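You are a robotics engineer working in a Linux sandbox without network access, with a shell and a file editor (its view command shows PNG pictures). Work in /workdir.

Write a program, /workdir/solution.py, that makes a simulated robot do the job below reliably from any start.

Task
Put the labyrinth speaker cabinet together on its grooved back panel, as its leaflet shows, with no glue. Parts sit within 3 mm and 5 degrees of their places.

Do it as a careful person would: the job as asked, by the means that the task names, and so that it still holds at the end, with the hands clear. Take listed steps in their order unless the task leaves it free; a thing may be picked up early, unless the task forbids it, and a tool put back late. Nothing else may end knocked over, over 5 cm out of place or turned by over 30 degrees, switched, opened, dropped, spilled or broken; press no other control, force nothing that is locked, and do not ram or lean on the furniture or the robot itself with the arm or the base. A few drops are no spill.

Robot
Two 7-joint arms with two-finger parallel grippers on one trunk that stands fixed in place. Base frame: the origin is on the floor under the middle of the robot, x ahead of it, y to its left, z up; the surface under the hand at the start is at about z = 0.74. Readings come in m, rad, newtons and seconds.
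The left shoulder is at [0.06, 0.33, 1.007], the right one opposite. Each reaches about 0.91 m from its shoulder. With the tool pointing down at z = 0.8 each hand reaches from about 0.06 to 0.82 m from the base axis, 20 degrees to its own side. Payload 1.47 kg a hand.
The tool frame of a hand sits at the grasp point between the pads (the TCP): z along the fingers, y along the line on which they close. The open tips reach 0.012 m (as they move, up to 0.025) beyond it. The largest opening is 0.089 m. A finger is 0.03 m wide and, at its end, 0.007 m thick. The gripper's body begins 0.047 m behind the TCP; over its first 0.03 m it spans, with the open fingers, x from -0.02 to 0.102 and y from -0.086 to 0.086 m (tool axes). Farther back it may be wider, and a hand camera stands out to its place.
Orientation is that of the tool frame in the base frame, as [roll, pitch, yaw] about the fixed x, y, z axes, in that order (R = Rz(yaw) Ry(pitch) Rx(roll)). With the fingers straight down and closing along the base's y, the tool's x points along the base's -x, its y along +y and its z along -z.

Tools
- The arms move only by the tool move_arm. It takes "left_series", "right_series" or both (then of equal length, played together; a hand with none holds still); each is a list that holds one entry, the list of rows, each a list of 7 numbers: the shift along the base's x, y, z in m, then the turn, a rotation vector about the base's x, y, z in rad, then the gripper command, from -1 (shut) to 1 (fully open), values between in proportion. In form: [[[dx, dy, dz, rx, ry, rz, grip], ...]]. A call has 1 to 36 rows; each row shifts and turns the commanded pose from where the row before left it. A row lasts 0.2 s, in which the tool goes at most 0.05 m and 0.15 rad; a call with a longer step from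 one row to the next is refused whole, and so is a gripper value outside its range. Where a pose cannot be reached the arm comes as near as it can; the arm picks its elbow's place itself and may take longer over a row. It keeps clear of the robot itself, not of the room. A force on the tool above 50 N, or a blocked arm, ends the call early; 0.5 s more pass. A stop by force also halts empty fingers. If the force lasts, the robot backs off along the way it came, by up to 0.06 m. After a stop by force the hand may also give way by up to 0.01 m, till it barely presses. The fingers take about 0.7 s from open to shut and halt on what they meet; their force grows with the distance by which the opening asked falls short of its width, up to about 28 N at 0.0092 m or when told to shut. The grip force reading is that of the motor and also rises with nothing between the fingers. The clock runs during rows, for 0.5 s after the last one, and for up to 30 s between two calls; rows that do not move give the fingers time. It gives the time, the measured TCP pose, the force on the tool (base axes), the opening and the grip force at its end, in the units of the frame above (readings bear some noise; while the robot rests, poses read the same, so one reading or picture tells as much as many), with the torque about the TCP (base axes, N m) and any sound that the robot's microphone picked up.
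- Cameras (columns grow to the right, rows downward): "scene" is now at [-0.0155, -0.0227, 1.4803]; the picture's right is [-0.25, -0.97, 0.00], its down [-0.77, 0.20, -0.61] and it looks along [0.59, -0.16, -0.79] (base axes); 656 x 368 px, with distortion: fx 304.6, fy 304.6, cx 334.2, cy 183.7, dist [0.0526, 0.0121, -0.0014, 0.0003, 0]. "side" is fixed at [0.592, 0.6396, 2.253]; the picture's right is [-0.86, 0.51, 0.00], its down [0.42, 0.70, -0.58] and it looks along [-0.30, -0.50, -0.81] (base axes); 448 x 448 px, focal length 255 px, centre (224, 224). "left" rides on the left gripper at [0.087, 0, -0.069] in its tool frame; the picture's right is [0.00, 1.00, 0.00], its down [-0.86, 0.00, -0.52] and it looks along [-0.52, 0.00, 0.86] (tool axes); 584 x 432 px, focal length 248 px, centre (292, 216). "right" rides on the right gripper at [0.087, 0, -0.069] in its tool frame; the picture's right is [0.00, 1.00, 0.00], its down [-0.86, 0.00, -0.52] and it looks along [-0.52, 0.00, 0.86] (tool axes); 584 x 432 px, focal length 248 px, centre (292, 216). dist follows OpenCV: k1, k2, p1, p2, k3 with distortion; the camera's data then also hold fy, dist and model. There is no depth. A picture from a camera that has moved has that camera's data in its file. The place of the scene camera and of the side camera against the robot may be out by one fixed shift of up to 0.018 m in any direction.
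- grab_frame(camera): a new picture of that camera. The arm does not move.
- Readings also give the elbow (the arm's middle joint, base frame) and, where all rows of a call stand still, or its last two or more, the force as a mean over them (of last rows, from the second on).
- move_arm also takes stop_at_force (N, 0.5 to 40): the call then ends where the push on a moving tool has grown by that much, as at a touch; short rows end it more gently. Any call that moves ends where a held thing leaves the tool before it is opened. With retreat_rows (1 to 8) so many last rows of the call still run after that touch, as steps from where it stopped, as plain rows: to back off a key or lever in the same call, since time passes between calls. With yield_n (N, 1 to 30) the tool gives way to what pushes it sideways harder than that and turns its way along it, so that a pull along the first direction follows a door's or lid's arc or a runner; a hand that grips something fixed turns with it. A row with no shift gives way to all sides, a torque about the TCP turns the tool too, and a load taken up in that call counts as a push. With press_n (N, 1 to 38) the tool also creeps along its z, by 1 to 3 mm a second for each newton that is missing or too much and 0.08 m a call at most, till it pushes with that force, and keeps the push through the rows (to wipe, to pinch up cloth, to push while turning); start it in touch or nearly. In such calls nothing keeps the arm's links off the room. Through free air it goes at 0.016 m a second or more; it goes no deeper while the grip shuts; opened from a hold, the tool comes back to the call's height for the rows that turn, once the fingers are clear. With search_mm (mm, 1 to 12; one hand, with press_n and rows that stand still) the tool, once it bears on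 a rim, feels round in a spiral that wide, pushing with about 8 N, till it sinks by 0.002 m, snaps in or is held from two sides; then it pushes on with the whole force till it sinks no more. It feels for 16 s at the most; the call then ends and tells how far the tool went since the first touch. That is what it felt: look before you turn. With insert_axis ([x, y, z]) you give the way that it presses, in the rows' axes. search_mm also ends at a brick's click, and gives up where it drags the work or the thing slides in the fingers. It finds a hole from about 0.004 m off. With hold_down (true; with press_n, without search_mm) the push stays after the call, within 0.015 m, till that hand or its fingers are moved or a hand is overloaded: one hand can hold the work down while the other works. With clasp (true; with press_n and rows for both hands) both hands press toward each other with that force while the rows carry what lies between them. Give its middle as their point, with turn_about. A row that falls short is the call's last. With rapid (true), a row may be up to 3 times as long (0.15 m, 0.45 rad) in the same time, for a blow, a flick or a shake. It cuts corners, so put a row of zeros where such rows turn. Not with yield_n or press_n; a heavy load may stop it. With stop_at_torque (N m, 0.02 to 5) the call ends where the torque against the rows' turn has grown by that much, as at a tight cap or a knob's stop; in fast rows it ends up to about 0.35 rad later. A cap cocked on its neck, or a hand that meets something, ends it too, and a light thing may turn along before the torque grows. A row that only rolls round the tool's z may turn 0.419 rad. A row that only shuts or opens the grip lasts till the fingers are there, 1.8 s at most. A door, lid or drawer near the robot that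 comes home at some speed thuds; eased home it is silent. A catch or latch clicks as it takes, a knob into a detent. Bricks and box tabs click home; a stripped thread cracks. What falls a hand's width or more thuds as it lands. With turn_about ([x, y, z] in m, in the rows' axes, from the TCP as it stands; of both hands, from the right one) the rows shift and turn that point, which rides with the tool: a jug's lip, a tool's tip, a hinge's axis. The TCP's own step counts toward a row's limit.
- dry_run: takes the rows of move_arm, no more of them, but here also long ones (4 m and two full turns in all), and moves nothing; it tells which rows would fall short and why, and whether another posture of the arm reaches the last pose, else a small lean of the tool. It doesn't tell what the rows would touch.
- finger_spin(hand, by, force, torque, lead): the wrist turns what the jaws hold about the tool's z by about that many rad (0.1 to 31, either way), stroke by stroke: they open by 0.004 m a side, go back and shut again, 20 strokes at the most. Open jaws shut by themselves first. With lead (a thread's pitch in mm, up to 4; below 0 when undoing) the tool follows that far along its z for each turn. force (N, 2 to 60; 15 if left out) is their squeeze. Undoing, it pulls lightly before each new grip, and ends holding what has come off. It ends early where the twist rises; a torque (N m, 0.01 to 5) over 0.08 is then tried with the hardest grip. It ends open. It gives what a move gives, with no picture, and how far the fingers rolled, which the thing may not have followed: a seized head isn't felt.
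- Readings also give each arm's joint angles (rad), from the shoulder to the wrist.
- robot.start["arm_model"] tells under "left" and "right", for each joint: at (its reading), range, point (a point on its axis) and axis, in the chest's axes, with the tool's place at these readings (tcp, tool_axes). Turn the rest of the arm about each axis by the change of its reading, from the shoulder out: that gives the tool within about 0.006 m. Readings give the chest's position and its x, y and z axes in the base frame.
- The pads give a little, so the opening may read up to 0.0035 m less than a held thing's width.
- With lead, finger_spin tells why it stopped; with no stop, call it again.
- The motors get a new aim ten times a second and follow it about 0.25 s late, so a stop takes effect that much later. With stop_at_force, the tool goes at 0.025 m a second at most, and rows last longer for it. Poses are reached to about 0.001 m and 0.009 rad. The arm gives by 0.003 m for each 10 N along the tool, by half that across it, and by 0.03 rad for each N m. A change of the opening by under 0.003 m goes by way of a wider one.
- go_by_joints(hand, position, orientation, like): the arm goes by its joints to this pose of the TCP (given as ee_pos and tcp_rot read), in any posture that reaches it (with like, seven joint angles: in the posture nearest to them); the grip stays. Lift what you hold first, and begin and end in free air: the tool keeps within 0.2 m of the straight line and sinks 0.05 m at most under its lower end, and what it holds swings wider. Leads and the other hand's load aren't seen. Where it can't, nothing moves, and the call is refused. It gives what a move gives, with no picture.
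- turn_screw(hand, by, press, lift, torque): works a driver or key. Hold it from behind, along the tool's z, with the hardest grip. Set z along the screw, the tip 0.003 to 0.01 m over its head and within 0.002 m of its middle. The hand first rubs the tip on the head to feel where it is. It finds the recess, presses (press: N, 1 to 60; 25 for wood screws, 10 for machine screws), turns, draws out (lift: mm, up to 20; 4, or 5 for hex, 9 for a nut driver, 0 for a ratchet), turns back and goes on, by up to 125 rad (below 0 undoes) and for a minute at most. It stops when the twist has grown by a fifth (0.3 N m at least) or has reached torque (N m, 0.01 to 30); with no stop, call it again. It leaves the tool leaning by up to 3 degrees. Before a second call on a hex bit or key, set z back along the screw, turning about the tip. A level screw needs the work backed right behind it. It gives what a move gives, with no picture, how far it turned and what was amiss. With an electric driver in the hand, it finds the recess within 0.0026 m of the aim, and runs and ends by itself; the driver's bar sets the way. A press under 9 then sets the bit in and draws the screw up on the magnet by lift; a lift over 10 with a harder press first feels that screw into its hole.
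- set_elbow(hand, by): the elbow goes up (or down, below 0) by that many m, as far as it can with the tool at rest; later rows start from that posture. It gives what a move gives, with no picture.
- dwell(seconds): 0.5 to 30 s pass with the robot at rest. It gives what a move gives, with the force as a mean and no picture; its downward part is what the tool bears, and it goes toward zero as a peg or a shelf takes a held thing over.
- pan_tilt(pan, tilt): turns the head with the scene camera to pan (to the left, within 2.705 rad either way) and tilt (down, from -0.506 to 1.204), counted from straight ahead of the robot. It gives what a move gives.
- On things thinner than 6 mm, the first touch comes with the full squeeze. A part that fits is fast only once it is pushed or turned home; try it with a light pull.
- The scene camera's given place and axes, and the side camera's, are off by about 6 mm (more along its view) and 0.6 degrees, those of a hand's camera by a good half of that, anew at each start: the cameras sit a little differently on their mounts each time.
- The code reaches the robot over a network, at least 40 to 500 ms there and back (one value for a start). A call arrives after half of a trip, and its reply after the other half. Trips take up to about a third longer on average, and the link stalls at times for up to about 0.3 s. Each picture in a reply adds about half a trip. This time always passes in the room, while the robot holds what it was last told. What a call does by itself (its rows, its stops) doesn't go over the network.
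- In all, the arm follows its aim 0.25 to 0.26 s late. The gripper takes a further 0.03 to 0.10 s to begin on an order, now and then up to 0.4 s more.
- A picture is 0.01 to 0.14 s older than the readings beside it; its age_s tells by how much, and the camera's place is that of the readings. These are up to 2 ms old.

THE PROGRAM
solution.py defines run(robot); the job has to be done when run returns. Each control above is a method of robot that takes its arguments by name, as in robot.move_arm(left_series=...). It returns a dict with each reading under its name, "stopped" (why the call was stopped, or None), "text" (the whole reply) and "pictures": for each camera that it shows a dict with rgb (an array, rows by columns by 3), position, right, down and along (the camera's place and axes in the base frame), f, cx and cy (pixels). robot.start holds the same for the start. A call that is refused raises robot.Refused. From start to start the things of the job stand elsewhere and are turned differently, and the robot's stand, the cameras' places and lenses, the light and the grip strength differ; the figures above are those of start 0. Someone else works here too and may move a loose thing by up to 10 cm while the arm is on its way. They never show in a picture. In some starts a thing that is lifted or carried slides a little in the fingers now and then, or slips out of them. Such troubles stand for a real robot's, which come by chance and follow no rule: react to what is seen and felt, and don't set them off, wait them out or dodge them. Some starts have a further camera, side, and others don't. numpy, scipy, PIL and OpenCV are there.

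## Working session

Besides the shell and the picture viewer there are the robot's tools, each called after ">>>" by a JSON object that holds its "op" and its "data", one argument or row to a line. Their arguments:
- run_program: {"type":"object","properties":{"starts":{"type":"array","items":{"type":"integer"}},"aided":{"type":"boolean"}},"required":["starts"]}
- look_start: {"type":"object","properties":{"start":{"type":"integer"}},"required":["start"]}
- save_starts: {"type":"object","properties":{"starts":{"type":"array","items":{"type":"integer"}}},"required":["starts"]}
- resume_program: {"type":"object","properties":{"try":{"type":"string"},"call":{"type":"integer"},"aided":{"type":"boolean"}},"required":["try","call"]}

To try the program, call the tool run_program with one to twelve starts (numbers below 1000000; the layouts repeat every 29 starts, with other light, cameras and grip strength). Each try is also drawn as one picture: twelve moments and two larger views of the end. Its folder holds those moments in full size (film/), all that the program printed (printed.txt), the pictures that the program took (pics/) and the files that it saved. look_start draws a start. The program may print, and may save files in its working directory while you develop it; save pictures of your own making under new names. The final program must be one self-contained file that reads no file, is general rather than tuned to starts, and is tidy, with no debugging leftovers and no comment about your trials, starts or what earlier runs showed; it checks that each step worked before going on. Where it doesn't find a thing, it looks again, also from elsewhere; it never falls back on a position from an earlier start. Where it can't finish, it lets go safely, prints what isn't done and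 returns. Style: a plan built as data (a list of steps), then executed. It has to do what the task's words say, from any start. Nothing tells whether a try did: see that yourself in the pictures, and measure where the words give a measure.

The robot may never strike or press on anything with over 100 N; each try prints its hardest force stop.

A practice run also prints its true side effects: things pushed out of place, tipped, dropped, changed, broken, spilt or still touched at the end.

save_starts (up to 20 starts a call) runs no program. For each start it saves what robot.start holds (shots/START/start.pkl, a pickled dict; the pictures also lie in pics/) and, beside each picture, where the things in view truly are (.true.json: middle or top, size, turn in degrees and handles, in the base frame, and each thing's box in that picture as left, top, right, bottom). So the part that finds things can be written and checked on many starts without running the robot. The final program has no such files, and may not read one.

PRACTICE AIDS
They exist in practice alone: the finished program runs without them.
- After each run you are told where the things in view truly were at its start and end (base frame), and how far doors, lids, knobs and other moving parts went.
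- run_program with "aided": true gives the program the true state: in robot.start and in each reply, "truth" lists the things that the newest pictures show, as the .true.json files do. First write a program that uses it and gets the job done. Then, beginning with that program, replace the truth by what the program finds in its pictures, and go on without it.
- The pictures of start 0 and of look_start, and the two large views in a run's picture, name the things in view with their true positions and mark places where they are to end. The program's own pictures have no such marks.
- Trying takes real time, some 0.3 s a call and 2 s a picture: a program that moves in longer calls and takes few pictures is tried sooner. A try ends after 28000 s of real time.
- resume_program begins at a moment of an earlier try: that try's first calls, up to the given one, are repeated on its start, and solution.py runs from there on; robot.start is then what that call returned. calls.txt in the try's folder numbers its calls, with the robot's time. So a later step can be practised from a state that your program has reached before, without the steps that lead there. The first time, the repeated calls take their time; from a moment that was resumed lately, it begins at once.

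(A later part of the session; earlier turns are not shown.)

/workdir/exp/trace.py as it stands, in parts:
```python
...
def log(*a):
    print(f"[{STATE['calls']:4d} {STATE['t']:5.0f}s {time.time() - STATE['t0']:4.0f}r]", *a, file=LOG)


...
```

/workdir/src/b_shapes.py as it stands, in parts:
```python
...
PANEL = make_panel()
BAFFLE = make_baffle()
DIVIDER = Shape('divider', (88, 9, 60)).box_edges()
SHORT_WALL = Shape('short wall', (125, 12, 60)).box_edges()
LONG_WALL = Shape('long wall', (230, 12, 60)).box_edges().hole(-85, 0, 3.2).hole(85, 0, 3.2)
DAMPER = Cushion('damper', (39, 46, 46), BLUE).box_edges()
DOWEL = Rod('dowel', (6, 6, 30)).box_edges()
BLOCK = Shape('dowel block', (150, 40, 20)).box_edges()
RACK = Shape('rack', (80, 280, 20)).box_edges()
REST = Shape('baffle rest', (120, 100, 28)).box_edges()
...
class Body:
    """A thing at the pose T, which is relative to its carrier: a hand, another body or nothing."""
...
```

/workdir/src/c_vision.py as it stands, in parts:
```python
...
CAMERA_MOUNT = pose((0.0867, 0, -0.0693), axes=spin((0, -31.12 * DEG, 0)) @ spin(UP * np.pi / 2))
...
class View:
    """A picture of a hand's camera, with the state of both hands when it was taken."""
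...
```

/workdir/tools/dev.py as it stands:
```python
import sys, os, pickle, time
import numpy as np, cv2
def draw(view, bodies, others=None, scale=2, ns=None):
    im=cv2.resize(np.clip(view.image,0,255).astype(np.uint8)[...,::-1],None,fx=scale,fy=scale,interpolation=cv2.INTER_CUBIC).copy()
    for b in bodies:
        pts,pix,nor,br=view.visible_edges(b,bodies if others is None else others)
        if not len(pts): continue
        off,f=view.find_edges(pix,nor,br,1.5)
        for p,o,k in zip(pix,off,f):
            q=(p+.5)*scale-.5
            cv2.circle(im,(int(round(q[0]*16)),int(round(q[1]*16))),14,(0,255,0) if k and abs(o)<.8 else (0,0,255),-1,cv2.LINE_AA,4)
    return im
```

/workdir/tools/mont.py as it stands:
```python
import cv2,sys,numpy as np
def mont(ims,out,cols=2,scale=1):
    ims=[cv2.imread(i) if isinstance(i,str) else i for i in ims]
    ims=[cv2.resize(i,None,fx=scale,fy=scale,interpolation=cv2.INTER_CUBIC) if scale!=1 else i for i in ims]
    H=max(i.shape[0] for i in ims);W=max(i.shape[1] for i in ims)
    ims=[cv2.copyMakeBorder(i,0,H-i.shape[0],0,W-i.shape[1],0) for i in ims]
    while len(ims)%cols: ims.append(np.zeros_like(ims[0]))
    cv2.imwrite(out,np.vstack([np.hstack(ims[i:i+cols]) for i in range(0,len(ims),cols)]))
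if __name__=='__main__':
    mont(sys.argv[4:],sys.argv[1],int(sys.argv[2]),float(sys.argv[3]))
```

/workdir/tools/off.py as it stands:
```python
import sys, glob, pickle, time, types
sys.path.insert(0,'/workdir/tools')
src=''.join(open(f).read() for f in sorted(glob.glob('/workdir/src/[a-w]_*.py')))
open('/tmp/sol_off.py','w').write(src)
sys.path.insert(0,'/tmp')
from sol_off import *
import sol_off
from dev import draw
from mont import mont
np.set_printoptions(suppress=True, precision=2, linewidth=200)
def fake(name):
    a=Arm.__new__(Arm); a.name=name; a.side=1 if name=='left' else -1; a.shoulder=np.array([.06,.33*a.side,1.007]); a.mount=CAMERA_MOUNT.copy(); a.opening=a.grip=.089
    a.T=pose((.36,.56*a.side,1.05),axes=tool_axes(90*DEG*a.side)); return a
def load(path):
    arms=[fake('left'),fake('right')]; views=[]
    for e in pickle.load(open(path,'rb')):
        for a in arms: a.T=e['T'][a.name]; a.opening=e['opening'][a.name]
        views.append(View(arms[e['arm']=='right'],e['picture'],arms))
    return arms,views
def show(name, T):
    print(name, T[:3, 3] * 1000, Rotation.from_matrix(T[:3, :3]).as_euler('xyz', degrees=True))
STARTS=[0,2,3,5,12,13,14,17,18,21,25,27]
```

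>>> {"op": "run_program", "data": {
  "starts": [0,5,14]
}}

```text
start 0: the program ran to its end; ended at 355 s after 229 calls; force stops 0; side effects: none; picture: runs/013_start0/film.png
truly, at the start (base frame, m): grooved back panel middle [0.498, -0.093, 0.747], turned -26.0 degrees; long wall middle [0.781, 0.288, 0.778], turned -68.0 degrees; long wall middle [0.744, 0.274, 0.778], turned -68.0 degrees; short wall middle [0.706, 0.259, 0.778], turned -68.0 degrees; short wall middle [0.669, 0.244, 0.778], turned -68.0 degrees; walnut divider middle [0.632, 0.229, 0.778], turned -68.0 degrees; walnut divider middle [0.595, 0.215, 0.778], turned -68.0 degrees; walnut divider middle [0.558, 0.2, 0.778], turned -68.0 degrees; foam damper middle [0.735, 0.003, 0.763], turned 159.0 degrees; foam damper middle [0.514, 0.1, 0.763], turned -142.0 degrees; short dowel middle [0.756, -0.167, 0.764], turned -106.0 degrees; short dowel middle [0.746, -0.202, 0.764], turned -106.0 degrees; short dowel middle [0.735, -0.236, 0.764], turned -106.0 degrees; short dowel middle [0.725, -0.271, 0.764], turned -106.0 degrees; bamboo baffle middle [0.589, -0.308, 0.774], turned -84.0 degrees; panel rest middle [0.588, -0.303, 0.754], turned -84.0 degrees
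truly, at the end (base frame, m): grooved back panel middle [0.494, -0.091, 0.747], turned -26.0 degrees; long wall middle [0.781, 0.288, 0.778], turned -68.0 degrees; long wall middle [0.744, 0.274, 0.778], turned -68.0 degrees; short wall middle [0.706, 0.259, 0.778], turned -68.0 degrees; short wall middle [0.396, -0.045, 0.779], turned -116.0 degrees; walnut divider middle [0.542, -0.136, 0.779], turned 64.0 degrees; walnut divider middle [0.514, -0.078, 0.779], turned 64.0 degrees; walnut divider middle [0.451, -0.094, 0.779], turned -116.0 degrees; foam damper middle [0.529, -0.107, 0.778], turned 154.0 degrees; foam damper middle [0.483, -0.086, 0.778], turned 154.0 degrees; bamboo baffle middle [0.589, -0.308, 0.774], turned -84.0 degrees; blue terminal pack middle [0.48, -0.705, 0.75], turned -3.0 degrees; yellow capacitor middle [0.36, -0.705, 0.75], turned -6.0 degrees; panel rest middle [0.588, -0.303, 0.754], turned -84.0 degrees; green resistor pack middle [0.435, -0.785, 0.749], turned 6.0 degrees; black coil middle [0.33, -0.79, 0.75], turned -90.0 degrees
ne 1350, in put
    return self.leave()
           ~~~~~~~~~~^^
  File "solution.py", line 1492, in g
    r = f(self, *a, **k)
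  File "solution.py", line 1309, in leave
    raise Trouble(f'the {part.shape.name} does not sit in its place')
<run_path>.Trouble: the short wall does not sit in its place

start 5: the program ran to its end; ended at 266 s after 151 calls; force stops 0; side effects: none; picture: runs/013_start5/film.png
truly, at the start (base frame, m): grooved back panel middle [0.533, 0.024, 0.747], turned 66.0 degrees; long wall middle [0.755, 0.271, 0.778], turned -89.0 degrees; long wall middle [0.715, 0.271, 0.778], turned -89.0 degrees; short wall middle [0.675, 0.27, 0.778], turned -89.0 degrees; short wall middle [0.635, 0.269, 0.778], turned -89.0 degrees; walnut divider middle [0.595, 0.268, 0.778], turned -89.0 degrees; walnut divider middle [0.555, 0.267, 0.778], turned -89.0 degrees; walnut divider middle [0.515, 0.266, 0.778], turned -89.0 degrees; foam damper middle [0.789, 0.02, 0.763], turned -57.0 degrees; foam damper middle [0.705, -0.095, 0.763], turned -37.0 degrees; short dowel middle [0.714, -0.22, 0.764], turned -100.0 degrees; short dowel middle [0.708, -0.256, 0.764], turned -100.0 degrees; short dowel middle [0.702, -0.291, 0.764], turned -100.0 degrees; short dowel middle [0.696, -0.326, 0.764], turned -100.0 degrees; bamboo baffle middle [0.541, -0.27, 0.774], turned -93.0 degrees; yellow capacitor middle [0.41, -0.655, 0.75], turned -6.0 degrees
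truly, at the end (base frame, m): grooved back panel middle [0.534, 0.026, 0.747], turned 66.0 degrees; long wall middle [0.755, 0.271, 0.778], turned -89.0 degrees; long wall middle [0.715, 0.271, 0.778], turned -89.0 degrees; short wall middle [0.675, 0.27, 0.778], turned -89.0 degrees; short wall middle [0.635, 0.269, 0.778], turned -89.0 degrees; walnut divider middle [0.577, 0.075, 0.779], turned 156.0 degrees; walnut divider middle [0.522, 0.044, 0.779], turned 156.0 degrees; walnut divider middle [0.537, -0.017, 0.779], turned 156.0 degrees; foam damper middle [0.789, 0.02, 0.763], turned -57.0 degrees; foam damper middle [0.707, -0.096, 0.763], turned -37.0 degrees; short dowel middle [0.714, -0.22, 0.764], turned -100.0 degrees; short dowel middle [0.708, -0.256, 0.764], turned -100.0 degrees; short dowel middle [0.702, -0.291, 0.764], turned -100.0 degrees; short dowel middle [0.696, -0.326, 0.764], turned -100.0 degrees; bamboo baffle middle [0.541, -0.27, 0.774], turned -93.0 degrees; dowel block middle [0.705, -0.273, 0.75], turned -100.0 degrees
ile "solution.py", line 685, in send
    stop = self.take(self.robot.move_arm(**self.rows(batch), **options), batch[-1], 'press_n' in options)
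  File "solution.py", line 698, in take
    raise Missing(self.let_go(), 'slipped from the fingers')
<run_path>.Missing: the damper slipped from the fingers

start 14: the program ran to its end; ended at 242 s after 126 calls; force stops 0; side effects: lb fold0 is still touched; picture: runs/013_start14/film.png
truly, at the start (base frame, m): grooved back panel middle [0.492, -0.076, 0.747], turned -88.0 degrees; long wall middle [0.752, 0.245, 0.778], turned -91.0 degrees; long wall middle [0.712, 0.246, 0.778], turned -91.0 degrees; short wall middle [0.672, 0.247, 0.778], turned -91.0 degrees; short wall middle [0.632, 0.248, 0.778], turned -91.0 degrees; walnut divider middle [0.592, 0.249, 0.778], turned -91.0 degrees; walnut divider middle [0.552, 0.25, 0.778], turned -91.0 degrees; walnut divider middle [0.512, 0.251, 0.778], turned -91.0 degrees; foam damper middle [0.596, 0.118, 0.763], turned -83.0 degrees; foam damper middle [0.622, -0.203, 0.763], turned -179.0 degrees; short dowel middle [0.659, -0.276, 0.764], turned -112.0 degrees; short dowel middle [0.646, -0.309, 0.764], turned -112.0 degrees; bamboo baffle middle [0.474, -0.356, 0.774], turned -89.0 degrees; yellow capacitor middle [0.36, -0.705, 0.75], turned -6.0 degrees; black banana plug middle [0.53, 0.645, 0.746], turned -90.0 degrees; black banana plug middle [0.53, 0.605, 0.746], turned -90.0 degrees
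truly, at the end (base frame, m): grooved back panel middle [0.492, -0.078, 0.747], turned -87.0 degrees; long wall middle [0.752, 0.245, 0.778], turned -91.0 degrees; long wall middle [0.712, 0.246, 0.778], turned -91.0 degrees; short wall middle [0.672, 0.247, 0.778], turned -91.0 degrees; short wall middle [0.632, 0.248, 0.778], turned -91.0 degrees; walnut divider middle [0.474, -0.136, 0.785], turned -178.0 degrees; walnut divider middle [0.512, -0.089, 0.779], turned -177.0 degrees; walnut divider middle [0.471, -0.041, 0.779], turned 2.0 degrees; foam damper middle [0.596, 0.118, 0.763], turned -83.0 degrees; foam damper middle [0.622, -0.203, 0.763], turned -179.0 degrees; bamboo baffle middle [0.474, -0.356, 0.774], turned -89.0 degrees; panel rest middle [0.474, -0.351, 0.754], turned -89.0 degrees; dowel block middle [0.639, -0.326, 0.75], turned -112.0 degrees; blue terminal pack middle [0.48, -0.705, 0.75], turned -3.0 degrees; yellow capacitor middle [0.36, -0.705, 0.75], turned -6.0 degrees; green resistor pack middle [0.435, -0.785, 0.749], turned 6.0 degrees
  return _carry_out(bench, step)
  File "solution.py", line 1419, in carry_out
    fitting.put(entry)
    ~~~~~~~~~~~^^^^^^^
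  File "solution.py", line 1338, in put
    raise Trouble(f'something is in the way of the {self.part.shape.name}')
<run_path>.Trouble: something is in the way of the divider
```

```bash
cd /workdir && cut -c1-230 runs/013_start0/log.txt | head -90
```

```text
[  20    26s   16r]    dry: right hand would fall short: row 7 (row 7: joint 1 at its end (1 is at the shoulder); short by 0.005 m and 0.0 rad; another posture of the arm reaches the last pose)
[  22    30s   19r]     go_by_joints right {} [ 588.3 -511.3 1125.1] [-179.9  -20.2   90. ] F [-0.4  0.9 -0.3] op 88.9 [] [-0.9  0.6  0.7  0.9 -0.1  1.9 -1.8]
[  24    32s   28r]   fit back panel v[1, 2, 3, 4, 5, 6] r4 sup 0.46/2712 moved [ 1.   0.3 -0. ] [ 0.  -0.   0.1] -> [494.9 -94.  747.5] [  0.   -0.  -25.9]
[  24    32s   28r]   fit back panel v[1, 2, 3, 4, 5, 6] r8 sup 0.95/2719 moved [ 0.1  0.3 -0. ] [-0.   0.  -0.2] -> [495.  -93.6 747.5] [  0.   -0.  -26.1]
[  56    83s   59r]   fit back panel v[7, 8, 9, 10, 11, 12, 13, 14, 15, 16] r12 sup 0.96/8134 moved [2.7 0.7 0. ] [-0.  0.  0.] -> [497.7 -92.9 747.5] [ -0.    0.  -26.1]
[  56    83s   59r]   mount left [-1.9 -0.5  4.1] [ 0.1  0.1 -0.1]
[  56    83s   59r]   mount right [ 3.4 -1.5 -6.3] [-0.2  0.3  0. ]
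[  56    83s   64r]   fit baffle v[1, 2, 3, 4, 5, 6] r4 sup 1.00/1063 moved [ 0.4 -0.2  0. ] [-0.  0. -0.] -> [ 588.4 -307.9  774. ] [ -0.   -0.  -84.2]
[  56    83s   83r]   fit rack v[1, 2, 3, 4, 5, 6] r4 sup 0.96/3050 moved [ 0.1 -0.1  0. ] [ 0.  -0.  -0.1] -> [669.1 244.3 750. ] [  0.   -0.  -68.3]
[  56    83s   89r]   fit dowel block v[1, 2, 3, 4, 5, 6] r4 sup 0.85/764 moved [-0.1  0.9 -0. ] [-0.  -0.   0.2] -> [ 740.3 -218.6  750. ] [-0.   0.  73.5]
[  56    83s   92r]   fit damper v[1, 2, 3, 4, 5, 6] r4 sup 0.82/222 moved [ 0.3 -0.4 -0. ] [0.  0.  2.1] -> [514.4  99.6 763. ] [  -0.     0.  -142.4]
[  56    83s   94r]   fit damper v[1, 2, 3, 4, 5, 6] r4 sup 0.85/217 moved [-0.4 -0.4 -0. ] [ 0.  -0.   2.1] -> [734.7   2.7 763. ] [  0.   -0.  -19.8]
[  56    83s   95r] STEP first divider
[  56    83s   96r]  pick divider left at [557.6 200.  778. ] [  0.   -0.  -68.3] grasp [ 0.   0.  29.2] [180.   0. 180.] spare 0.208 wrist -0.69
[  59   116s  114r]   fit divider v[17] r5 sup 0.93/107 moved [ 0.3 -0.1 -0. ] [-0.  -0.  -0.4] 
[  64   123s  119r]   holds 9.3 F [-0.1  0.1  0. ] q [ 0.9  0.5 -0.7  2.   0.4  0.8 -1.2]
[  65   124s  120r]  move enter 0 value 0.0
[  68   129s  126r]   fit divider v[18] r5 sup 0.98/81 moved [-0.3  0.1  0.5] [ 0.  -0.5  0.1] 
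[  68   129s  126r]   fit back panel v[18] r5 sup 1.00/693 moved [-0.1 -0.1  0. ] [ 0. -0.  0.] -> [497.7 -93.  747.5] [ -0.    0.  -26.1]
[  72   132s  130r]   fit divider v[19] r5 sup 0.88/81 moved [-0.3  0.   0.9] [-0.   0.2  0. ] 
[  72   132s  130r]   fit back panel v[19] r5 sup 1.00/700 moved [-0.4  0.1  0. ] [-0. -0.  0.] -> [497.3 -92.9 747.5] [ -0.   0. -26.]
[  76   136s  134r]     move_arm left {'stop_at_force': 2} [-2.7  5.  -0.2] [-11.8  -0.1  -0.1] F [ 0.2  0.4 -0.9] op 8.7 ['stopped in row 3 (left hand): the force on the tool changed by as much'] 
[  77   141s  138r]     move_arm left {'press_n': 4} [-1.7  0.2 -1.6] [ 0.2 -0.1 -0.2] F [-1.9 -0.   4. ] op 8.7 [] 
[  78   143s  140r]     move_arm left {'press_n': 10} [-1.7  0.1 -1.6] [ 0.2 -0.1 -0.2] F [-2.7  1.3  8.9] op 8.7 [] 
[  78   143s  140r]   leave [-1.7  0.1 -1.6] [ 0.2 -0.1 -0.2] q [ 1.1  0.6 -0.3  1.8  0.3  0.8 -1.4]
[  82   147s  143r]   fit back panel v[20] r5 sup 1.00/674 moved [-0.4  0.3  0. ] [-0.  -0.  -0.1] -> [496.9 -92.6 747.5] [ -0.    0.  -26.1]
[  82   147s  143r]   fit divider v[20] r5 sup 0.97/105 moved [-0.5  0.1  0.6] [0.2 0.1 0.4] -> [453.6 -94.5 778.1] [ 0.3 -0.2 64.1]
[  82   147s  143r]   seated
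[  82   147s  143r] STEP second divider
[  82   147s  143r]  pick divider left at [594.7 214.8 778. ] [  0.   -0.  -68.3] grasp [ 0.   0.  29.2] [180.   0. 180.] spare 0.176 wrist -0.73
[  85   151s  145r]   fit divider v[21] r5 sup 0.95/111 moved [-0.  -0.3 -0. ] [ 0.  -0.  -0.1] 
[  91   160s  150r]   holds 9.4 F [-0.1 -0.2 -0.1] q [ 0.7  0.5 -0.6  1.9  0.4  0.8 -1.2]
[  92   161s  151r]  move enter 1 value 0.0
[  95   167s  157r]   fit divider v[22] r5 sup 0.97/79 moved [-0.4  0.1  0.2] [0. 0. 0.] 
[  95   167s  157r]   fit back panel v[22] r5 sup 0.92/777 moved [0.2 0.3 0. ] [-0.  0.  0.] -> [497.1 -92.3 747.5] [ -0.    0.  -26.1]
[  99   171s  160r]   fit divider v[23] r5 sup 0.94/79 moved [ 0.1 -0.  -0.1] [ 0.   0.1 -0. ] 
[  99   171s  160r]   fit back panel v[23] r5 sup 0.93/711 moved [0.2 0.1 0. ] [-0.  0. -0.] -> [497.3 -92.2 747.5] [ -0.    0.  -26.1]
[ 103   175s  164r]     move_arm left {'stop_at_force': 2} [-2.5 -5.3  3.5] [11.8  0.   0.3] F [-1.5 -0.3  0. ] op 8.9 ['stopped in row 3 (left hand): the force on the tool changed by as much'] 
[ 104   180s  169r]     move_arm left {'press_n': 4} [-1.8 -0.8 -0.4] [-0.4  0.3  0.3] F [-0.7  2.2  3.6] op 8.9 [] 
[ 105   181s  171r]     move_arm left {'press_n': 10} [-1.6 -0.5 -0.5] [-0.4  0.2  0.3] F [-2.2  3.3  9. ] op 9.2 [] 
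[ 105   181s  171r]   leave [-1.6 -0.5 -0.5] [-0.4  0.2  0.3] q [ 1.3  0.8 -0.8  1.5  0.6  1.   1.5]
[ 109   186s  174r]   fit back panel v[24] r5 sup 0.92/707 moved [-1.2  0.2  0. ] [0.  0.  0.2] -> [496.1 -92.1 747.5] [ -0.    0.  -25.9]
[ 109   186s  174r]   fit divider v[24] r5 sup 0.95/108 moved [-0.7  0.4  0.7] [-0.3 -0.4 -0.1] -> [515.8 -78.7 779.3] [   0.     0.1 -116. ]
[ 109   186s  174r]   seated
[ 109   186s  174r] STEP third divider
[ 109   186s  174r]  pick divider left at [631.9 229.5 778. ] [  0.   -0.  -68.3] grasp [ 0.   0.  29.2] [180.   0. 180.] spare 0.142 wrist -0.77
[ 112   192s  178r]   fit divider v[25] r5 sup 0.91/115 moved [ 0.3 -0.1 -0. ] [-0.  -0.  -0.3] 
[ 118   200s  182r]   holds 9.6 F [-0.1  0.1  0.1] q [ 0.6  0.6 -0.5  1.7  0.4  0.9 -1.2]
[ 119   201s  184r]  move enter 0 value 0.2
[ 122   208s  190r]   fit divider v[26] r5 sup 0.95/79 moved [-0.5  0.1  0.4] [ 0.1 -0.1  0. ] 
[ 122   208s  190r]   fit back panel v[26] r5 sup 0.86/857 moved [0.  0.2 0. ] [ 0.  0. -0.] -> [496.1 -91.9 747.5] [ -0.   0. -26.]
[ 126   213s  195r]   fit divider v[27] r5 sup 0.90/79 moved [ 0.1 -0.  -0.1] [ 0.   0.1 -0.1] 
[ 126   213s  195r]   fit back panel v[27] r5 sup 0.82/579 moved [ 0.3 -0.2  0. ] [-0.  0.  0.] -> [496.4 -92.1 747.5] [ -0.   0. -26.]
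[ 132   219s  200r]     move_arm left {'stop_at_force': 2} [-1.9  5.6  0.8] [-12.1   0.1  -0.1] F [ 0.3 -0.4  0.4] op 8.7 ['stopped in row 3 (left hand): the force on the tool changed by as much'] 
[ 133   224s  205r]     move_arm left {'press_n': 4} [-0.9  0.8 -0.3] [-0.2  0.1 -0. ] F [-0.7 -0.4  4. ] op 8.7 [] 
[ 134   225s  206r]     move_arm left {'press_n': 10} [-1.   0.6 -0.4] [-0.1  0.1 -0.2] F [-2.3  1.2  8.7] op 8.7 [] 
[ 134   225s  206r]   leave [-1.   0.6 -0.4] [-0.1  0.1 -0.2] q [ 1.2  1.  -0.7  1.2  0.6  1.2  1.6]
[ 138   230s  209r]   fit back panel v[28] r5 sup 0.86/896 moved [-0.8  0.4  0. ] [ 0.   0.  -0.1] -> [495.5 -91.7 747.5] [ -0.   0. -26.]
[ 138   230s  209r]   fit divider v[28] r5 sup 0.95/108 moved [-0.   0.5  0.1] [ 0.9 -0.1  0.2] -> [ 542.9 -136.2  778.8] [ 0.2 -0.8 64.1]
[ 138   230s  209r]   seated
[ 138   230s  209r] STEP first damper
[ 138   230s  209r]  pick damper left at [514.4  99.6 763. ] [  -0.     0.  -142.4] grasp [ 0.   0.  14.6] [180.   0. 180.] spare 0.215 wrist 1.38
[ 141   234s  211r]   fit damper v[29] r5 sup 0.97/74 moved [ 0.  -0.3 -0. ] [-0.   0.  -0.2] -> [514.4  99.3 763. ] [  -0.     0.  -142.6]
[ 147   241s  214r]   holds 46.0 F [-0.2  0.2 -0. ] q [ 1.1  0.5 -0.7  2.1  0.5  0.7  0.8]
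[ 148   243s  216r]  move enter 0 value 0.1
[ 151   247s  219r]   fit damper v[30] r5 sup 0.96/53 moved [0.  0.2 0.2] [ 0.  -0.5  0. ] 
[ 151   247s  219r]   fit back panel v[30] r5 sup 0.80/568 moved [-0.3 -0.4  0. ] [ 0. -0. -0.] -> [495.3 -92.  747.5] [ -0.   0. -26.]
[ 154   249s  221r]   fit damper v[31] r5 sup 0.98/54 moved [ 0.3  0.  -0.2] [ 0.   0.7 -0. ] 
[ 154   249s  221r]   fit back panel v[31] r5 sup 0.78/534 moved [0.2 0.  0. ] [ 0. -0.  0.] -> [495.5 -92.  747.5] [ -0.   0. -26.]
[ 160   258s  227r]     move_arm left {'stop_at_force': 4} [-0.  -0.3 -0.2] [ 0.1 -0.2 -0. ] F [-0.5  0.6  1.3] op 46.0 ['stopped in row 16 (left hand): the force on the tool changed by as muc'] 
[ 160   258s  227r]   leave [-0.  -0.3 -0.2] [ 0.1 -0.2 -0. ] q [ 1.1  0.7 -0.4  1.7  0.4  0.9  0.1]
[ 164   263s  230r]   fit back panel v[32] r5 sup 0.84/697 moved [-0.2  0.   0. ] [0. 0. 0.] -> [495.2 -92.  747.5] [ -0.   0. -26.]
[ 164   263s  230r]   fit damper v[32] r5 sup 0.97/33 moved [ 0.  -0.2 -0.2] [-0.2 -0.4  0.3] -> [483.7 -86.8 777.6] [  0.   -0.6 -25.8]
[ 164   263s  230r]   seated
[ 164   263s  230r] STEP second damper
[ 164   263s  233r]  pick damper left at [734.7   2.7 763. ] [  0.   -0.  -19.8] grasp [ 1.7  0.  14.4] [180. -15. 180.] spare 0.038 wrist 0.37
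[ 167   269s  236r]   fit damper v[33] r5 sup 0.88/74 moved [ 0.5 -0.4 -0. ] [ 0.   0.  -1.6] -> [735.2   2.2 763. ] [ -0.   -0.  158.6]
[ 173   277s  241r]   holds 46.3 F [-0.   0.1  0.1] q [ 0.7  1.1 -0.4  1.1  0.4  0.8 -0.1]
[ 174   279s  245r]  move set down [450. 120. 763.] [0. 0. 0.] value 7.2
[ 177   285s  250r]   fit damper v[34] r5 sup 1.00/48 moved [-0.3  0.  -0.1] [-0.1 -0.7  0. ] 
[ 179   289s  252r]     move_arm left {'stop_at_force': 3} [-169.1  172.5  -15. ] [-0.1 -0.1 25.7] F [-0.4  1.  -0.3] op 46.3 ['stopped in row 5 (left hand): the force on the tool changed by as much'] 
[ 182   293s  255r]  pick damper left at [452.2 120.9 763. ] [0. 0. 0.] grasp [ 0.   0.  14.6] [180.   0. 180.] spare 0.28 wrist 0.74
[ 185   295s  257r]   fit damper v[35] r5 sup 0.80/74 moved [ 0.1  0.  -0. ] [-0.  0.  0.] -> [452.2 121.  763. ] [   0.   -0. -180.]
[ 189   301s  260r]   holds 46.0 F [-0.   0.   0.1] q [ 1.4  0.4 -0.9  2.3  0.6  0.6  0.1]
[ 190   303s  261r]  move enter 0 value 0.1
[ 193   306s  264r]   fit damper v[36] r5 sup 1.00/54 moved [0.2 0.1 0.1] [ 0.  -0.7  0. ] 
[ 193   306s  264r]   fit back panel v[36] r5 sup 0.89/515 moved [ 0.2 -0.2 -0. ] [ 0.  0. -0.] -> [495.4 -92.2 747.5] [ -0.   0. -26.]
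[ 196   309s  268r]   fit damper v[37] r5 sup 1.00/54 moved [ 0.2  0.  -0.1] [0.  0.2 0. ] 
[ 196   309s  268r]   fit back panel v[37] r5 sup 0.88/484 moved [ 0.2  0.1 -0. ] [ 0.  0. -0.] -> [495.6 -92.1 747.5] [ -0.   0. -26.]
[ 202   318s  274r]     move_arm left {'stop_at_force': 4} [ 0.   0.8 -0.1] [-0.2 -0.2 -0. ] F [0.2 0.3 0.5] op 46.0 ['stopped in row 16 (left hand): the force on the tool changed by as muc'] 
```

```bash
cd /workdir && cat > tools/lg.sh <<'EOF'
#!/bin/bash
# lg.sh run n : last n lines before the traceback
sed '/Traceback/,$d' /workdir/runs/$1/log.txt | tail -${2:-14} | sed -E 's/ +/ /g; s/stopped in row ([0-9]+) \((left|right) hand\): the force on the tool changed[^]]*/touch r\1/; s/-0\. /0 /g; s/-0\.\]/0]/g' | cut -c1-200
EOF
chmod +x tools/lg.sh; tools/lg.sh 013_start0 10; echo; tools/lg.sh 013_start5 7; echo; tools/lg.sh 013_start14 12
```

```text
[ 217 339s 291r] fit short wall v[40] r5 sup 0.92/89 moved [0. 0.1 0.5] [ 0.1 -0.2 0.1] 
[ 217 339s 291r] fit back panel v[40] r5 sup 0.86/751 moved [-0.3 0.4 0. ] [0 0. -0.1] -> [494.9 -92. 747.5] [ 0 0. -26.]
[ 221 343s 294r] fit short wall v[41] r5 sup 0.94/88 moved [-0.4 0 1.4] [ 0.1 0.2 0 ] 
[ 221 343s 294r] fit back panel v[41] r5 sup 0.76/532 moved [0.5 0.1 0. ] [0 0. 0.1] -> [495.5 -91.9 747.5] [ 0 0. -26.]
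[ 223 345s 296r] move_arm left {'stop_at_force': 2} [-1.1 4.4 2.6] [-12.1 -0.1 0.1] F [ 0.2 -0.3 0.9] op 12.1 ['touch r3] 
[ 224 348s 300r] move_arm left {'press_n': 4} [-1.1 1.3 -1.8] [ 0.2 0.1 -0.2] F [-1.5 0.7 3.7] op 12.1 [] 
[ 225 350s 301r] move_arm left {'press_n': 10} [-1.3 1. -1.9] [ 0.2 0.1 -0.1] F [-3.1 2.8 8.4] op 12.1 [] 
[ 225 350s 301r] leave [-1.3 1. -1.9] [ 0.2 0.1 -0.1] q [ 1.2 0.4 -0.4 2.1 0.2 0.7 -1.3]
[ 229 355s 304r] fit back panel v[42] r5 sup 0.80/765 moved [-1.3 0.3 0. ] [ 0. 0 0.] -> [494.2 -91.6 747.5] [ 0 0. -26.]
[ 229 355s 304r] fit short wall v[42] r5 sup 0.93/100 moved [ 0.2 1.3 -0.6] [ 1.5 -1.4 0.1] -> [396.2 -43.6 776.5] [-0.4 -1.9 64. ]

[ 138 243s 220r] seated
[ 138 243s 220r] STEP first damper
[ 138 243s 220r] pick damper right at [705.7 -95.2 763. ] [ 0. 0 -37.1] grasp [ 0. 0. 14.6] [180. 0. 180.] spare 0.038 wrist -1.9
[ 143 253s 226r] fit damper v[29] r5 sup 0.84/74 moved [ 0.1 -0.5 0 ] [0 0 -0.2] -> [705.9 -95.7 763. ] [ 0. 0 -37.3]
[ 148 261s 230r] holds 46.1 F [-0.1 0. -0.1] q [ 0.6 1. -0.4 1.1 0.4 1.1 -2.3]
[ 149 263s 231r] move enter 0 value 0.2
[ 151 266s 233r] move_arm right {} [ -47.1 -163.3 75.5] [-0.2 0.2 75.3] F [-0.5 0.7 -0.1] op 0.0 ['stopped in row 9 (right hand): the held thing left the tool; the comma'] 

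[ 106 210s 193r] leave [-0.5 -0.3 -0.7] [ 0.1 -0.2 0.1] q [ 1. 0.7 -0.4 1.6 0.3 0.9 0.6]
[ 110 216s 197r] fit back panel v[24] r5 sup 0.95/716 moved [-0.4 0.2 0. ] [ 0. 0. 0] -> [492.2 -77.8 747.5] [ 0. 0 -87.4]
[ 110 216s 197r] fit divider v[24] r5 sup 0.96/98 moved [-1. 0.3 -0.1] [ 0.3 0.9 -0.1] -> [511.4 -88.5 778.2] [ -0.2 -1.1 -177.4]
[ 110 216s 197r] seated
[ 110 216s 197r] STEP third divider
[ 110 216s 198r] pick divider left at [592.5 248.6 778. ] [ 0. 0. -91.4] grasp [ 0. 0. 29.2] [180. 0. 180.] spare 0.184 wrist 1.95
[ 113 221s 201r] fit divider v[25] r5 sup 0.79/115 moved [-0.1 -0.8 0 ] [0 0. -0.2] 
[ 119 230s 206r] holds 8.9 F [0 0 -0.1] q [ 0.8 0.6 -0.7 1.9 0.5 0.8 1.3]
[ 120 232s 208r] move enter 0 value 0.0
[ 123 237s 212r] fit divider v[26] r5 sup 0.85/79 moved [-0.7 -0.1 5.8] [ 0. 1.3 0 ] 
[ 123 237s 212r] fit back panel v[26] r5 sup 0.89/896 moved [0.1 0.1 0. ] [0 0. 0] -> [492.3 -77.7 747.5] [ 0. 0 -87.4]
[ 126 242s 215r] move_arm left {'stop_at_force': 5} [-2.8 5.6 12.3] [-11.9 0.2 -0.4] F [ 0.7 1. -1.1] op 8.9 ['touch r4] 
```

```bash
cd /workdir && cat > tools/vw.py <<'EOF'
"""vw.py run n1 n2 ... : overlays of logged views (state of the next view, i.e. after the fits)"""
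import sys, os; sys.path.insert(0,'/workdir/tools')
from off import *
SHAPES = {s.name: s for s in (PANEL, BAFFLE, DIVIDER, SHORT_WALL, LONG_WALL, DAMPER, DOWEL, BLOCK, RACK, REST)}
def state(run,n,arms=None):
    d=pickle.load(open(f'/workdir/runs/{run}/v/{n:03d}.pkl','rb'))
    arms=arms or [fake('left'),fake('right')]
    for a in arms:
        e=d['arms'][a.name]; a.mount,a.cast,a.grip,a.T,a.opening=e['mount'],e['cast'],e['grip'],e['T'],e['opening']; a.load=None
    B=[Body(SHAPES[k],T) for k,T,_ in d['bodies']]
    for x,(_,_,c) in zip(B,d['bodies']): x.carrier=None if c is None else arms[c=='right'] if isinstance(c,str) else B[c]
    arm=arms[d['arm']=='right']; C=d['tools'][arm.name]@CAMERA_MOUNT
    p=dict(rgb=cv2.imread(f'/workdir/runs/{run}/v/{n:03d}.png')[...,::-1],f=d['f'],cx=d['centre'][0]+.5,cy=d['centre'][1]+.5,right=C[:3,0],down=C[:3,1],along=C[:3,2])
    v=View(arm,p,arms); v.n=n
    return v,B,arms
if __name__=='__main__':
    ims=[]; run=None
    for a in sys.argv[1:]:
        if 'start' in a: run=a; continue
        raw=a.endswith('r'); v,B,_=state(run,int(a.rstrip('r')))
        ims.append(draw(v,[] if raw else B,scale=1.5 if len(sys.argv)<7 else 1.1))
    mont(ims,'/workdir/view/m0.png',2 if len(sys.argv)<7 else 3)
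EOF
ls runs/013_start0/v | tail -1;  ls runs/013_start5/v | tail -1; ls runs/013_start14/v | tail -1
```

```text
042.png
029.png
026.png
```

```bash
cd /workdir && wc -l src/*.py && cat src/a_base.py src/b_shapes.py
```

```text
  104 src/a_base.py
  181 src/b_shapes.py
  173 src/c_vision.py
  138 src/d_search.py
  156 src/e_arm.py
  279 src/f_plan.py
  229 src/g_bench.py
  166 src/h_steps.py
 1426 total
"""Assembles the labyrinth speaker cabinet on its grooved back panel."""
from dataclasses import dataclass, replace
from functools import lru_cache

import cv2
import numpy as np
from scipy.ndimage import gaussian_filter1d
from scipy.spatial.transform import Rotation

MM = 1e-3
DEG = np.pi / 180
TABLE = 0.74
UP = np.array([0.0, 0.0, 1.0])
DOWNWARD = np.diag([-1.0, 1.0, -1.0])


class Trouble(Exception):
    """A step did not go as intended."""


class Missing(Trouble):
    """A thing is not where it was taken to be."""

    def __init__(self, body, why='is not where it was'):
        super().__init__(f'the {body.shape.name} {why}')
        self.body = body


# ---------------------------------------------------------------- geometry

def spin(vector):
    return Rotation.from_rotvec(vector).as_matrix()


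def turn_of(matrix):
    return Rotation.from_matrix(matrix[:3, :3]).as_rotvec()


def pose(place=(0, 0, 0), yaw=0.0, axes=None):
    T = np.eye(4)
    T[:3, :3] = spin(UP * yaw) if axes is None else axes
    T[:3, 3] = place
    return T


def twist(step):
    return pose(step[:3], axes=spin(step[3:]))


def inverse(T):
    return pose(-T[:3, :3].T @ T[:3, 3], axes=T[:3, :3].T)


def apply(T, points):
    """Moves points by one pose or by each of many."""
    return np.asarray(points, float) @ T[..., :3, :3].swapaxes(-1, -2) + (T[:3, 3] if T.ndim == 2 else T[..., None, :3, 3])


def shifted(T, shift):
    return pose(T[:3, 3] + shift, axes=T[:3, :3])


def raised(T, height):
    return shifted(T, UP * height)


def backed(T, distance):
    return shifted(T, -T[:3, 2] * distance)


def unit(vector):
    return vector / np.maximum(np.linalg.norm(vector, axis=-1, keepdims=True), 1e-12)


def wrap(angle, period=2 * np.pi):
    return (angle + period / 2) % period - period / 2


def yaw_of(T):
    return np.arctan2(T[1, 0], T[0, 0])


def gap(A, B):
    """The shift and the turn, in base axes, that lead from pose A to pose B."""
    return B[:3, 3] - A[:3, 3], turn_of(B[:3, :3] @ A[:3, :3].T)


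def tool_axes(heading, lean=(0, 0, 0)):
    return spin(lean) @ spin(UP * heading) @ DOWNWARD


def heading_of(T):
    """The turn about the vertical of one tool pose or many."""
    axes = T[..., :3, :3] @ DOWNWARD
    return np.arctan2(axes[..., 1, 0] - axes[..., 0, 1], axes[..., 0, 0] + axes[..., 1, 1])


def lean_of(T):
    axis = np.cross(-UP, T[:3, 2])
    return unit(axis) * np.arctan2(np.linalg.norm(axis), -T[2, 2])


def turned_about(point, turn):
    return pose(point) @ pose(axes=spin(turn)) @ pose(-np.asarray(point))


# ---------------------------------------------------------------- the kit's shapes

AXES = np.eye(3)
WOOD, BLUE = 1, -1


def grid(*ranges):
    return np.stack(np.meshgrid(*ranges, indexing='ij'), -1).reshape(-1, len(ranges))


def rectangle(x, y):
    return [(-x, -y), (x, -y), (x, y), (-x, y)]


def box_distance(points, T, half):
    """The distance of points from a box, below zero inside it."""
    beyond = np.abs(apply(inverse(T), points)) - half
    return np.linalg.norm(np.maximum(beyond, 0), axis=-1) + np.minimum(beyond.max(-1), 0)


class Shape:
    """A box with sampled edges. A sample holds a point, a tangent, the normals of the two faces
    that meet there, their widths, and a flag that says that the first face is the brighter one."""

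    def __init__(self, name, size_mm, tint=WOOD):
        self.name, self.tint = name, tint
        self.half = np.array(size_mm) * MM / 2
        self.corners = grid(*[(-1, 1)] * 3) * self.half
        self.core = grid(*[np.linspace(2 * MM - h, h - 2 * MM, 1 + int(h > 8 * MM) + int(h / 0.02))
                           if h > 8 * MM else [0] for h in self.half])
        self.rows = np.zeros((0, 15))

    def add(self, *row):
        self.rows = np.vstack([self.rows, np.hstack(row)])

    def edge(self, a, b, first, second, first_width, second_width, bright=False):
        length = np.linalg.norm(b - a)
        count = int(max(length / (3 * MM), min(length / (1.2 * MM), 7), 1))
        margin = min(1.5 * MM, length / 2)
        for along in np.linspace(margin, length - margin, count):
            self.add(a + unit(b - a) * along, np.cross(first, second), first, second,
                     first_width, second_width, bright)

    def rim(self, points_mm, depth=1.0, bright=False, closed=True):
        """Adds a line of edges of the top face, which lies to the left of it."""
        points = [np.array([x * MM, y * MM, self.half[2]]) for x, y in points_mm]
        for a, b in zip(points, points[1:] + points[:closed]):
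            self.edge(a, b, UP, np.cross(unit(b - a), UP), 1.0, depth, bright)
        return self

    def hole(self, x, y, radius):
        for angle in np.linspace(0, 2 * np.pi, int(max(16, 2.5 * radius)), endpoint=False):
            out = spin(UP * angle)[:, 0]
            point = np.array([x * MM, y * MM, self.half[2]]) + out * radius * MM
            self.add(point, np.cross(out, UP), UP, -out, 1.0, 1.0, True)
        return self

    def box_edges(self):
        for i, j, k in ((2, 0, 1), (2, 1, 0), (0, 1, 2)):
            for si, sj in grid((1, -1), (1, -1)):
                middle = AXES[i] * si * self.half[i] + AXES[j] * sj * self.half[j]
                reach = AXES[k] * self.half[k]
                self.edge(middle - reach, middle + reach, AXES[i] * si, AXES[j] * sj,
                          2 * self.half[j], 2 * self.half[i])
        return self

    def edges(self, eye):
        return self.rows

    def depth_below(self, T):
        """How far the shape reaches below its middle at this pose."""
        return np.abs(T[..., 2, :3]) @ self.half


class Rod(Shape):
    """A round rod along z, whose outline depends on where it is seen from."""

    def edges(self, eye):
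        radius, end = self.half[0], self.half[2]
        facing = np.arctan2(eye[1], eye[0])
        aside = np.arccos(min(radius / np.hypot(eye[0], eye[1]), 1.0))
        rest = np.r_[unit(eye), unit(eye), 1.0, 1.0, 0]
        rows = []
        for side in (1, -1):
            out = spin(UP * (facing + side * aside))[:, 0]
            for z in np.linspace(2 * MM - end, end - 2 * MM, 20):
                rows.append(np.r_[out * radius + UP * z, UP, rest])
            for angle in facing + np.pi * (side * eye[2] > end) + np.linspace(-0.9, 0.9, 9):
                out = spin(UP * angle)[:, 0]
                rows.append(np.r_[out * radius + UP * side * end, np.cross(UP, out), rest])
        return np.array(rows)

    def depth_below(self, T):
        upright = np.abs(T[..., 2, 2])
        return upright * self.half[2] + np.sqrt(np.maximum(1 - upright ** 2, 0)) * self.half[0]


class Cushion(Shape):
    """A box with rounded edges, of which only the outline is sharp."""
    rounding = 2.5 * MM

    def edges(self, eye):
        points, tangents, first, second = np.split(self.rows[:, :12], 4, axis=1)
        inner = points - (first + second) * self.rounding
        sight = unit(eye - inner)
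        out = unit(np.cross(tangents, sight))
        out *= np.sign((out * (first + second)).sum(1, keepdims=True))
        keep = (first * sight).sum(1) * (second * sight).sum(1) < 0
        keep &= (np.abs(inner) <= self.half - self.rounding + 1e-6).all(1)
        rest = np.tile([1.0, 1.0, 0], (len(points), 1))
        return np.hstack([inner + out * self.rounding, tangents, sight, sight, rest])[keep]


def make_panel():
    x, y, w, e = 102.8, 62.8, 4.7, 25.4
    land = [(-x, -y), (-38 - w, -y), (-38 - w, e), (-38 + w, e), (-38 + w, -y),
            (62 - w, -y), (62 - w, e), (62 + w, e), (62 + w, -y), (x, -y), (x, y),
            (12 + w, y), (12 + w, -e), (12 - w, -e), (12 - w, y), (-x, y)]
    shape = Shape('back panel', (240, 160, 15)).rim(rectangle(120, 80), 15 * MM, True)
    return shape.rim(rectangle(115.2, 75.2)[::-1], bright=True).rim(land, bright=True)


def make_baffle():
    shape = Shape('baffle', (240, 160, 12)).rim(rectangle(120, 80), 12 * MM).hole(-72.3, 0, 26.5)
    for ends in (((71.3, -42), (71.3, 42)), ((77, 47.3), (93, 47.3)),
                 ((98.7, 42), (98.7, -42)), ((93, -47.3), (77, -47.3))):
        shape.rim(ends, bright=True, closed=False)
    for x, y in rectangle(85, 69):
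        shape.hole(x, y, 3.3)
    shape.core = shape.core[(np.abs(shape.core[:, 0]) < 0.04) | (np.abs(shape.core[:, 0]) > 0.105)
                            | (np.abs(shape.core[:, 1]) > 0.055)]
    return shape


def composite(base, riders):
    """One shape for a base with things on it, made of the upward edges of them all."""
    shape = Shape(base.name, 2 * base.half / MM)
    pieces = [(base, np.eye(4))] + riders
    shape.core = np.vstack([apply(T, piece.core) for piece, T in pieces])
    for piece, T in pieces:
        directions = piece.rows[:, 3:12].reshape(-1, 3) @ T[:3, :3].T
        rows = np.hstack([apply(T, piece.rows[:, :3]), directions.reshape(-1, 9), piece.rows[:, 12:]])
        keep = np.maximum(rows[:, 8], rows[:, 11]) > 0.7
        for other, S in riders:
            keep &= box_distance(rows[:, :3] + UP * 5 * MM, S, other.half) > 2 * MM
        shape.rows = np.vstack([shape.rows, rows[keep]])
    return shape


PANEL = make_panel()
BAFFLE = make_baffle()
DIVIDER = Shape('divider', (88, 9, 60)).box_edges()
SHORT_WALL = Shape('short wall', (125, 12, 60)).box_edges()
LONG_WALL = Shape('long wall', (230, 12, 60)).box_edges().hole(-85, 0, 3.2).hole(85, 0, 3.2)
DAMPER = Cushion('damper', (39, 46, 46), BLUE).box_edges()
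DOWEL = Rod('dowel', (6, 6, 30)).box_edges()
BLOCK = Shape('dowel block', (150, 40, 20)).box_edges()
RACK = Shape('rack', (80, 280, 20)).box_edges()
REST = Shape('baffle rest', (120, 100, 28)).box_edges()

IN_RACK = [(board, pose((0, 0.04 * (slot - 3), 0.028)))
           for slot, board in enumerate([DIVIDER] * 3 + [SHORT_WALL] * 2 + [LONG_WALL] * 2)]
IN_BLOCK = [(DOWEL, pose((0.036 * (hole - 1.5), 0, 0.014))) for hole in range(4)]
UNDER_BAFFLE = pose((-0.005, 0, -0.02))


@dataclass(eq=False)
class Body:
    """A thing at the pose T, which is relative to its carrier: a hand, another body or nothing."""
    shape: Shape
    T: np.ndarray
    carrier: object = None

    def where(self, tools=None):
        return self.T if self.carrier is None else self.carrier.where(tools) @ self.T

    def pass_to(self, carrier):
        T = self.where()
        self.carrier, self.T = carrier, T if carrier is None else inverse(carrier.where()) @ T
```

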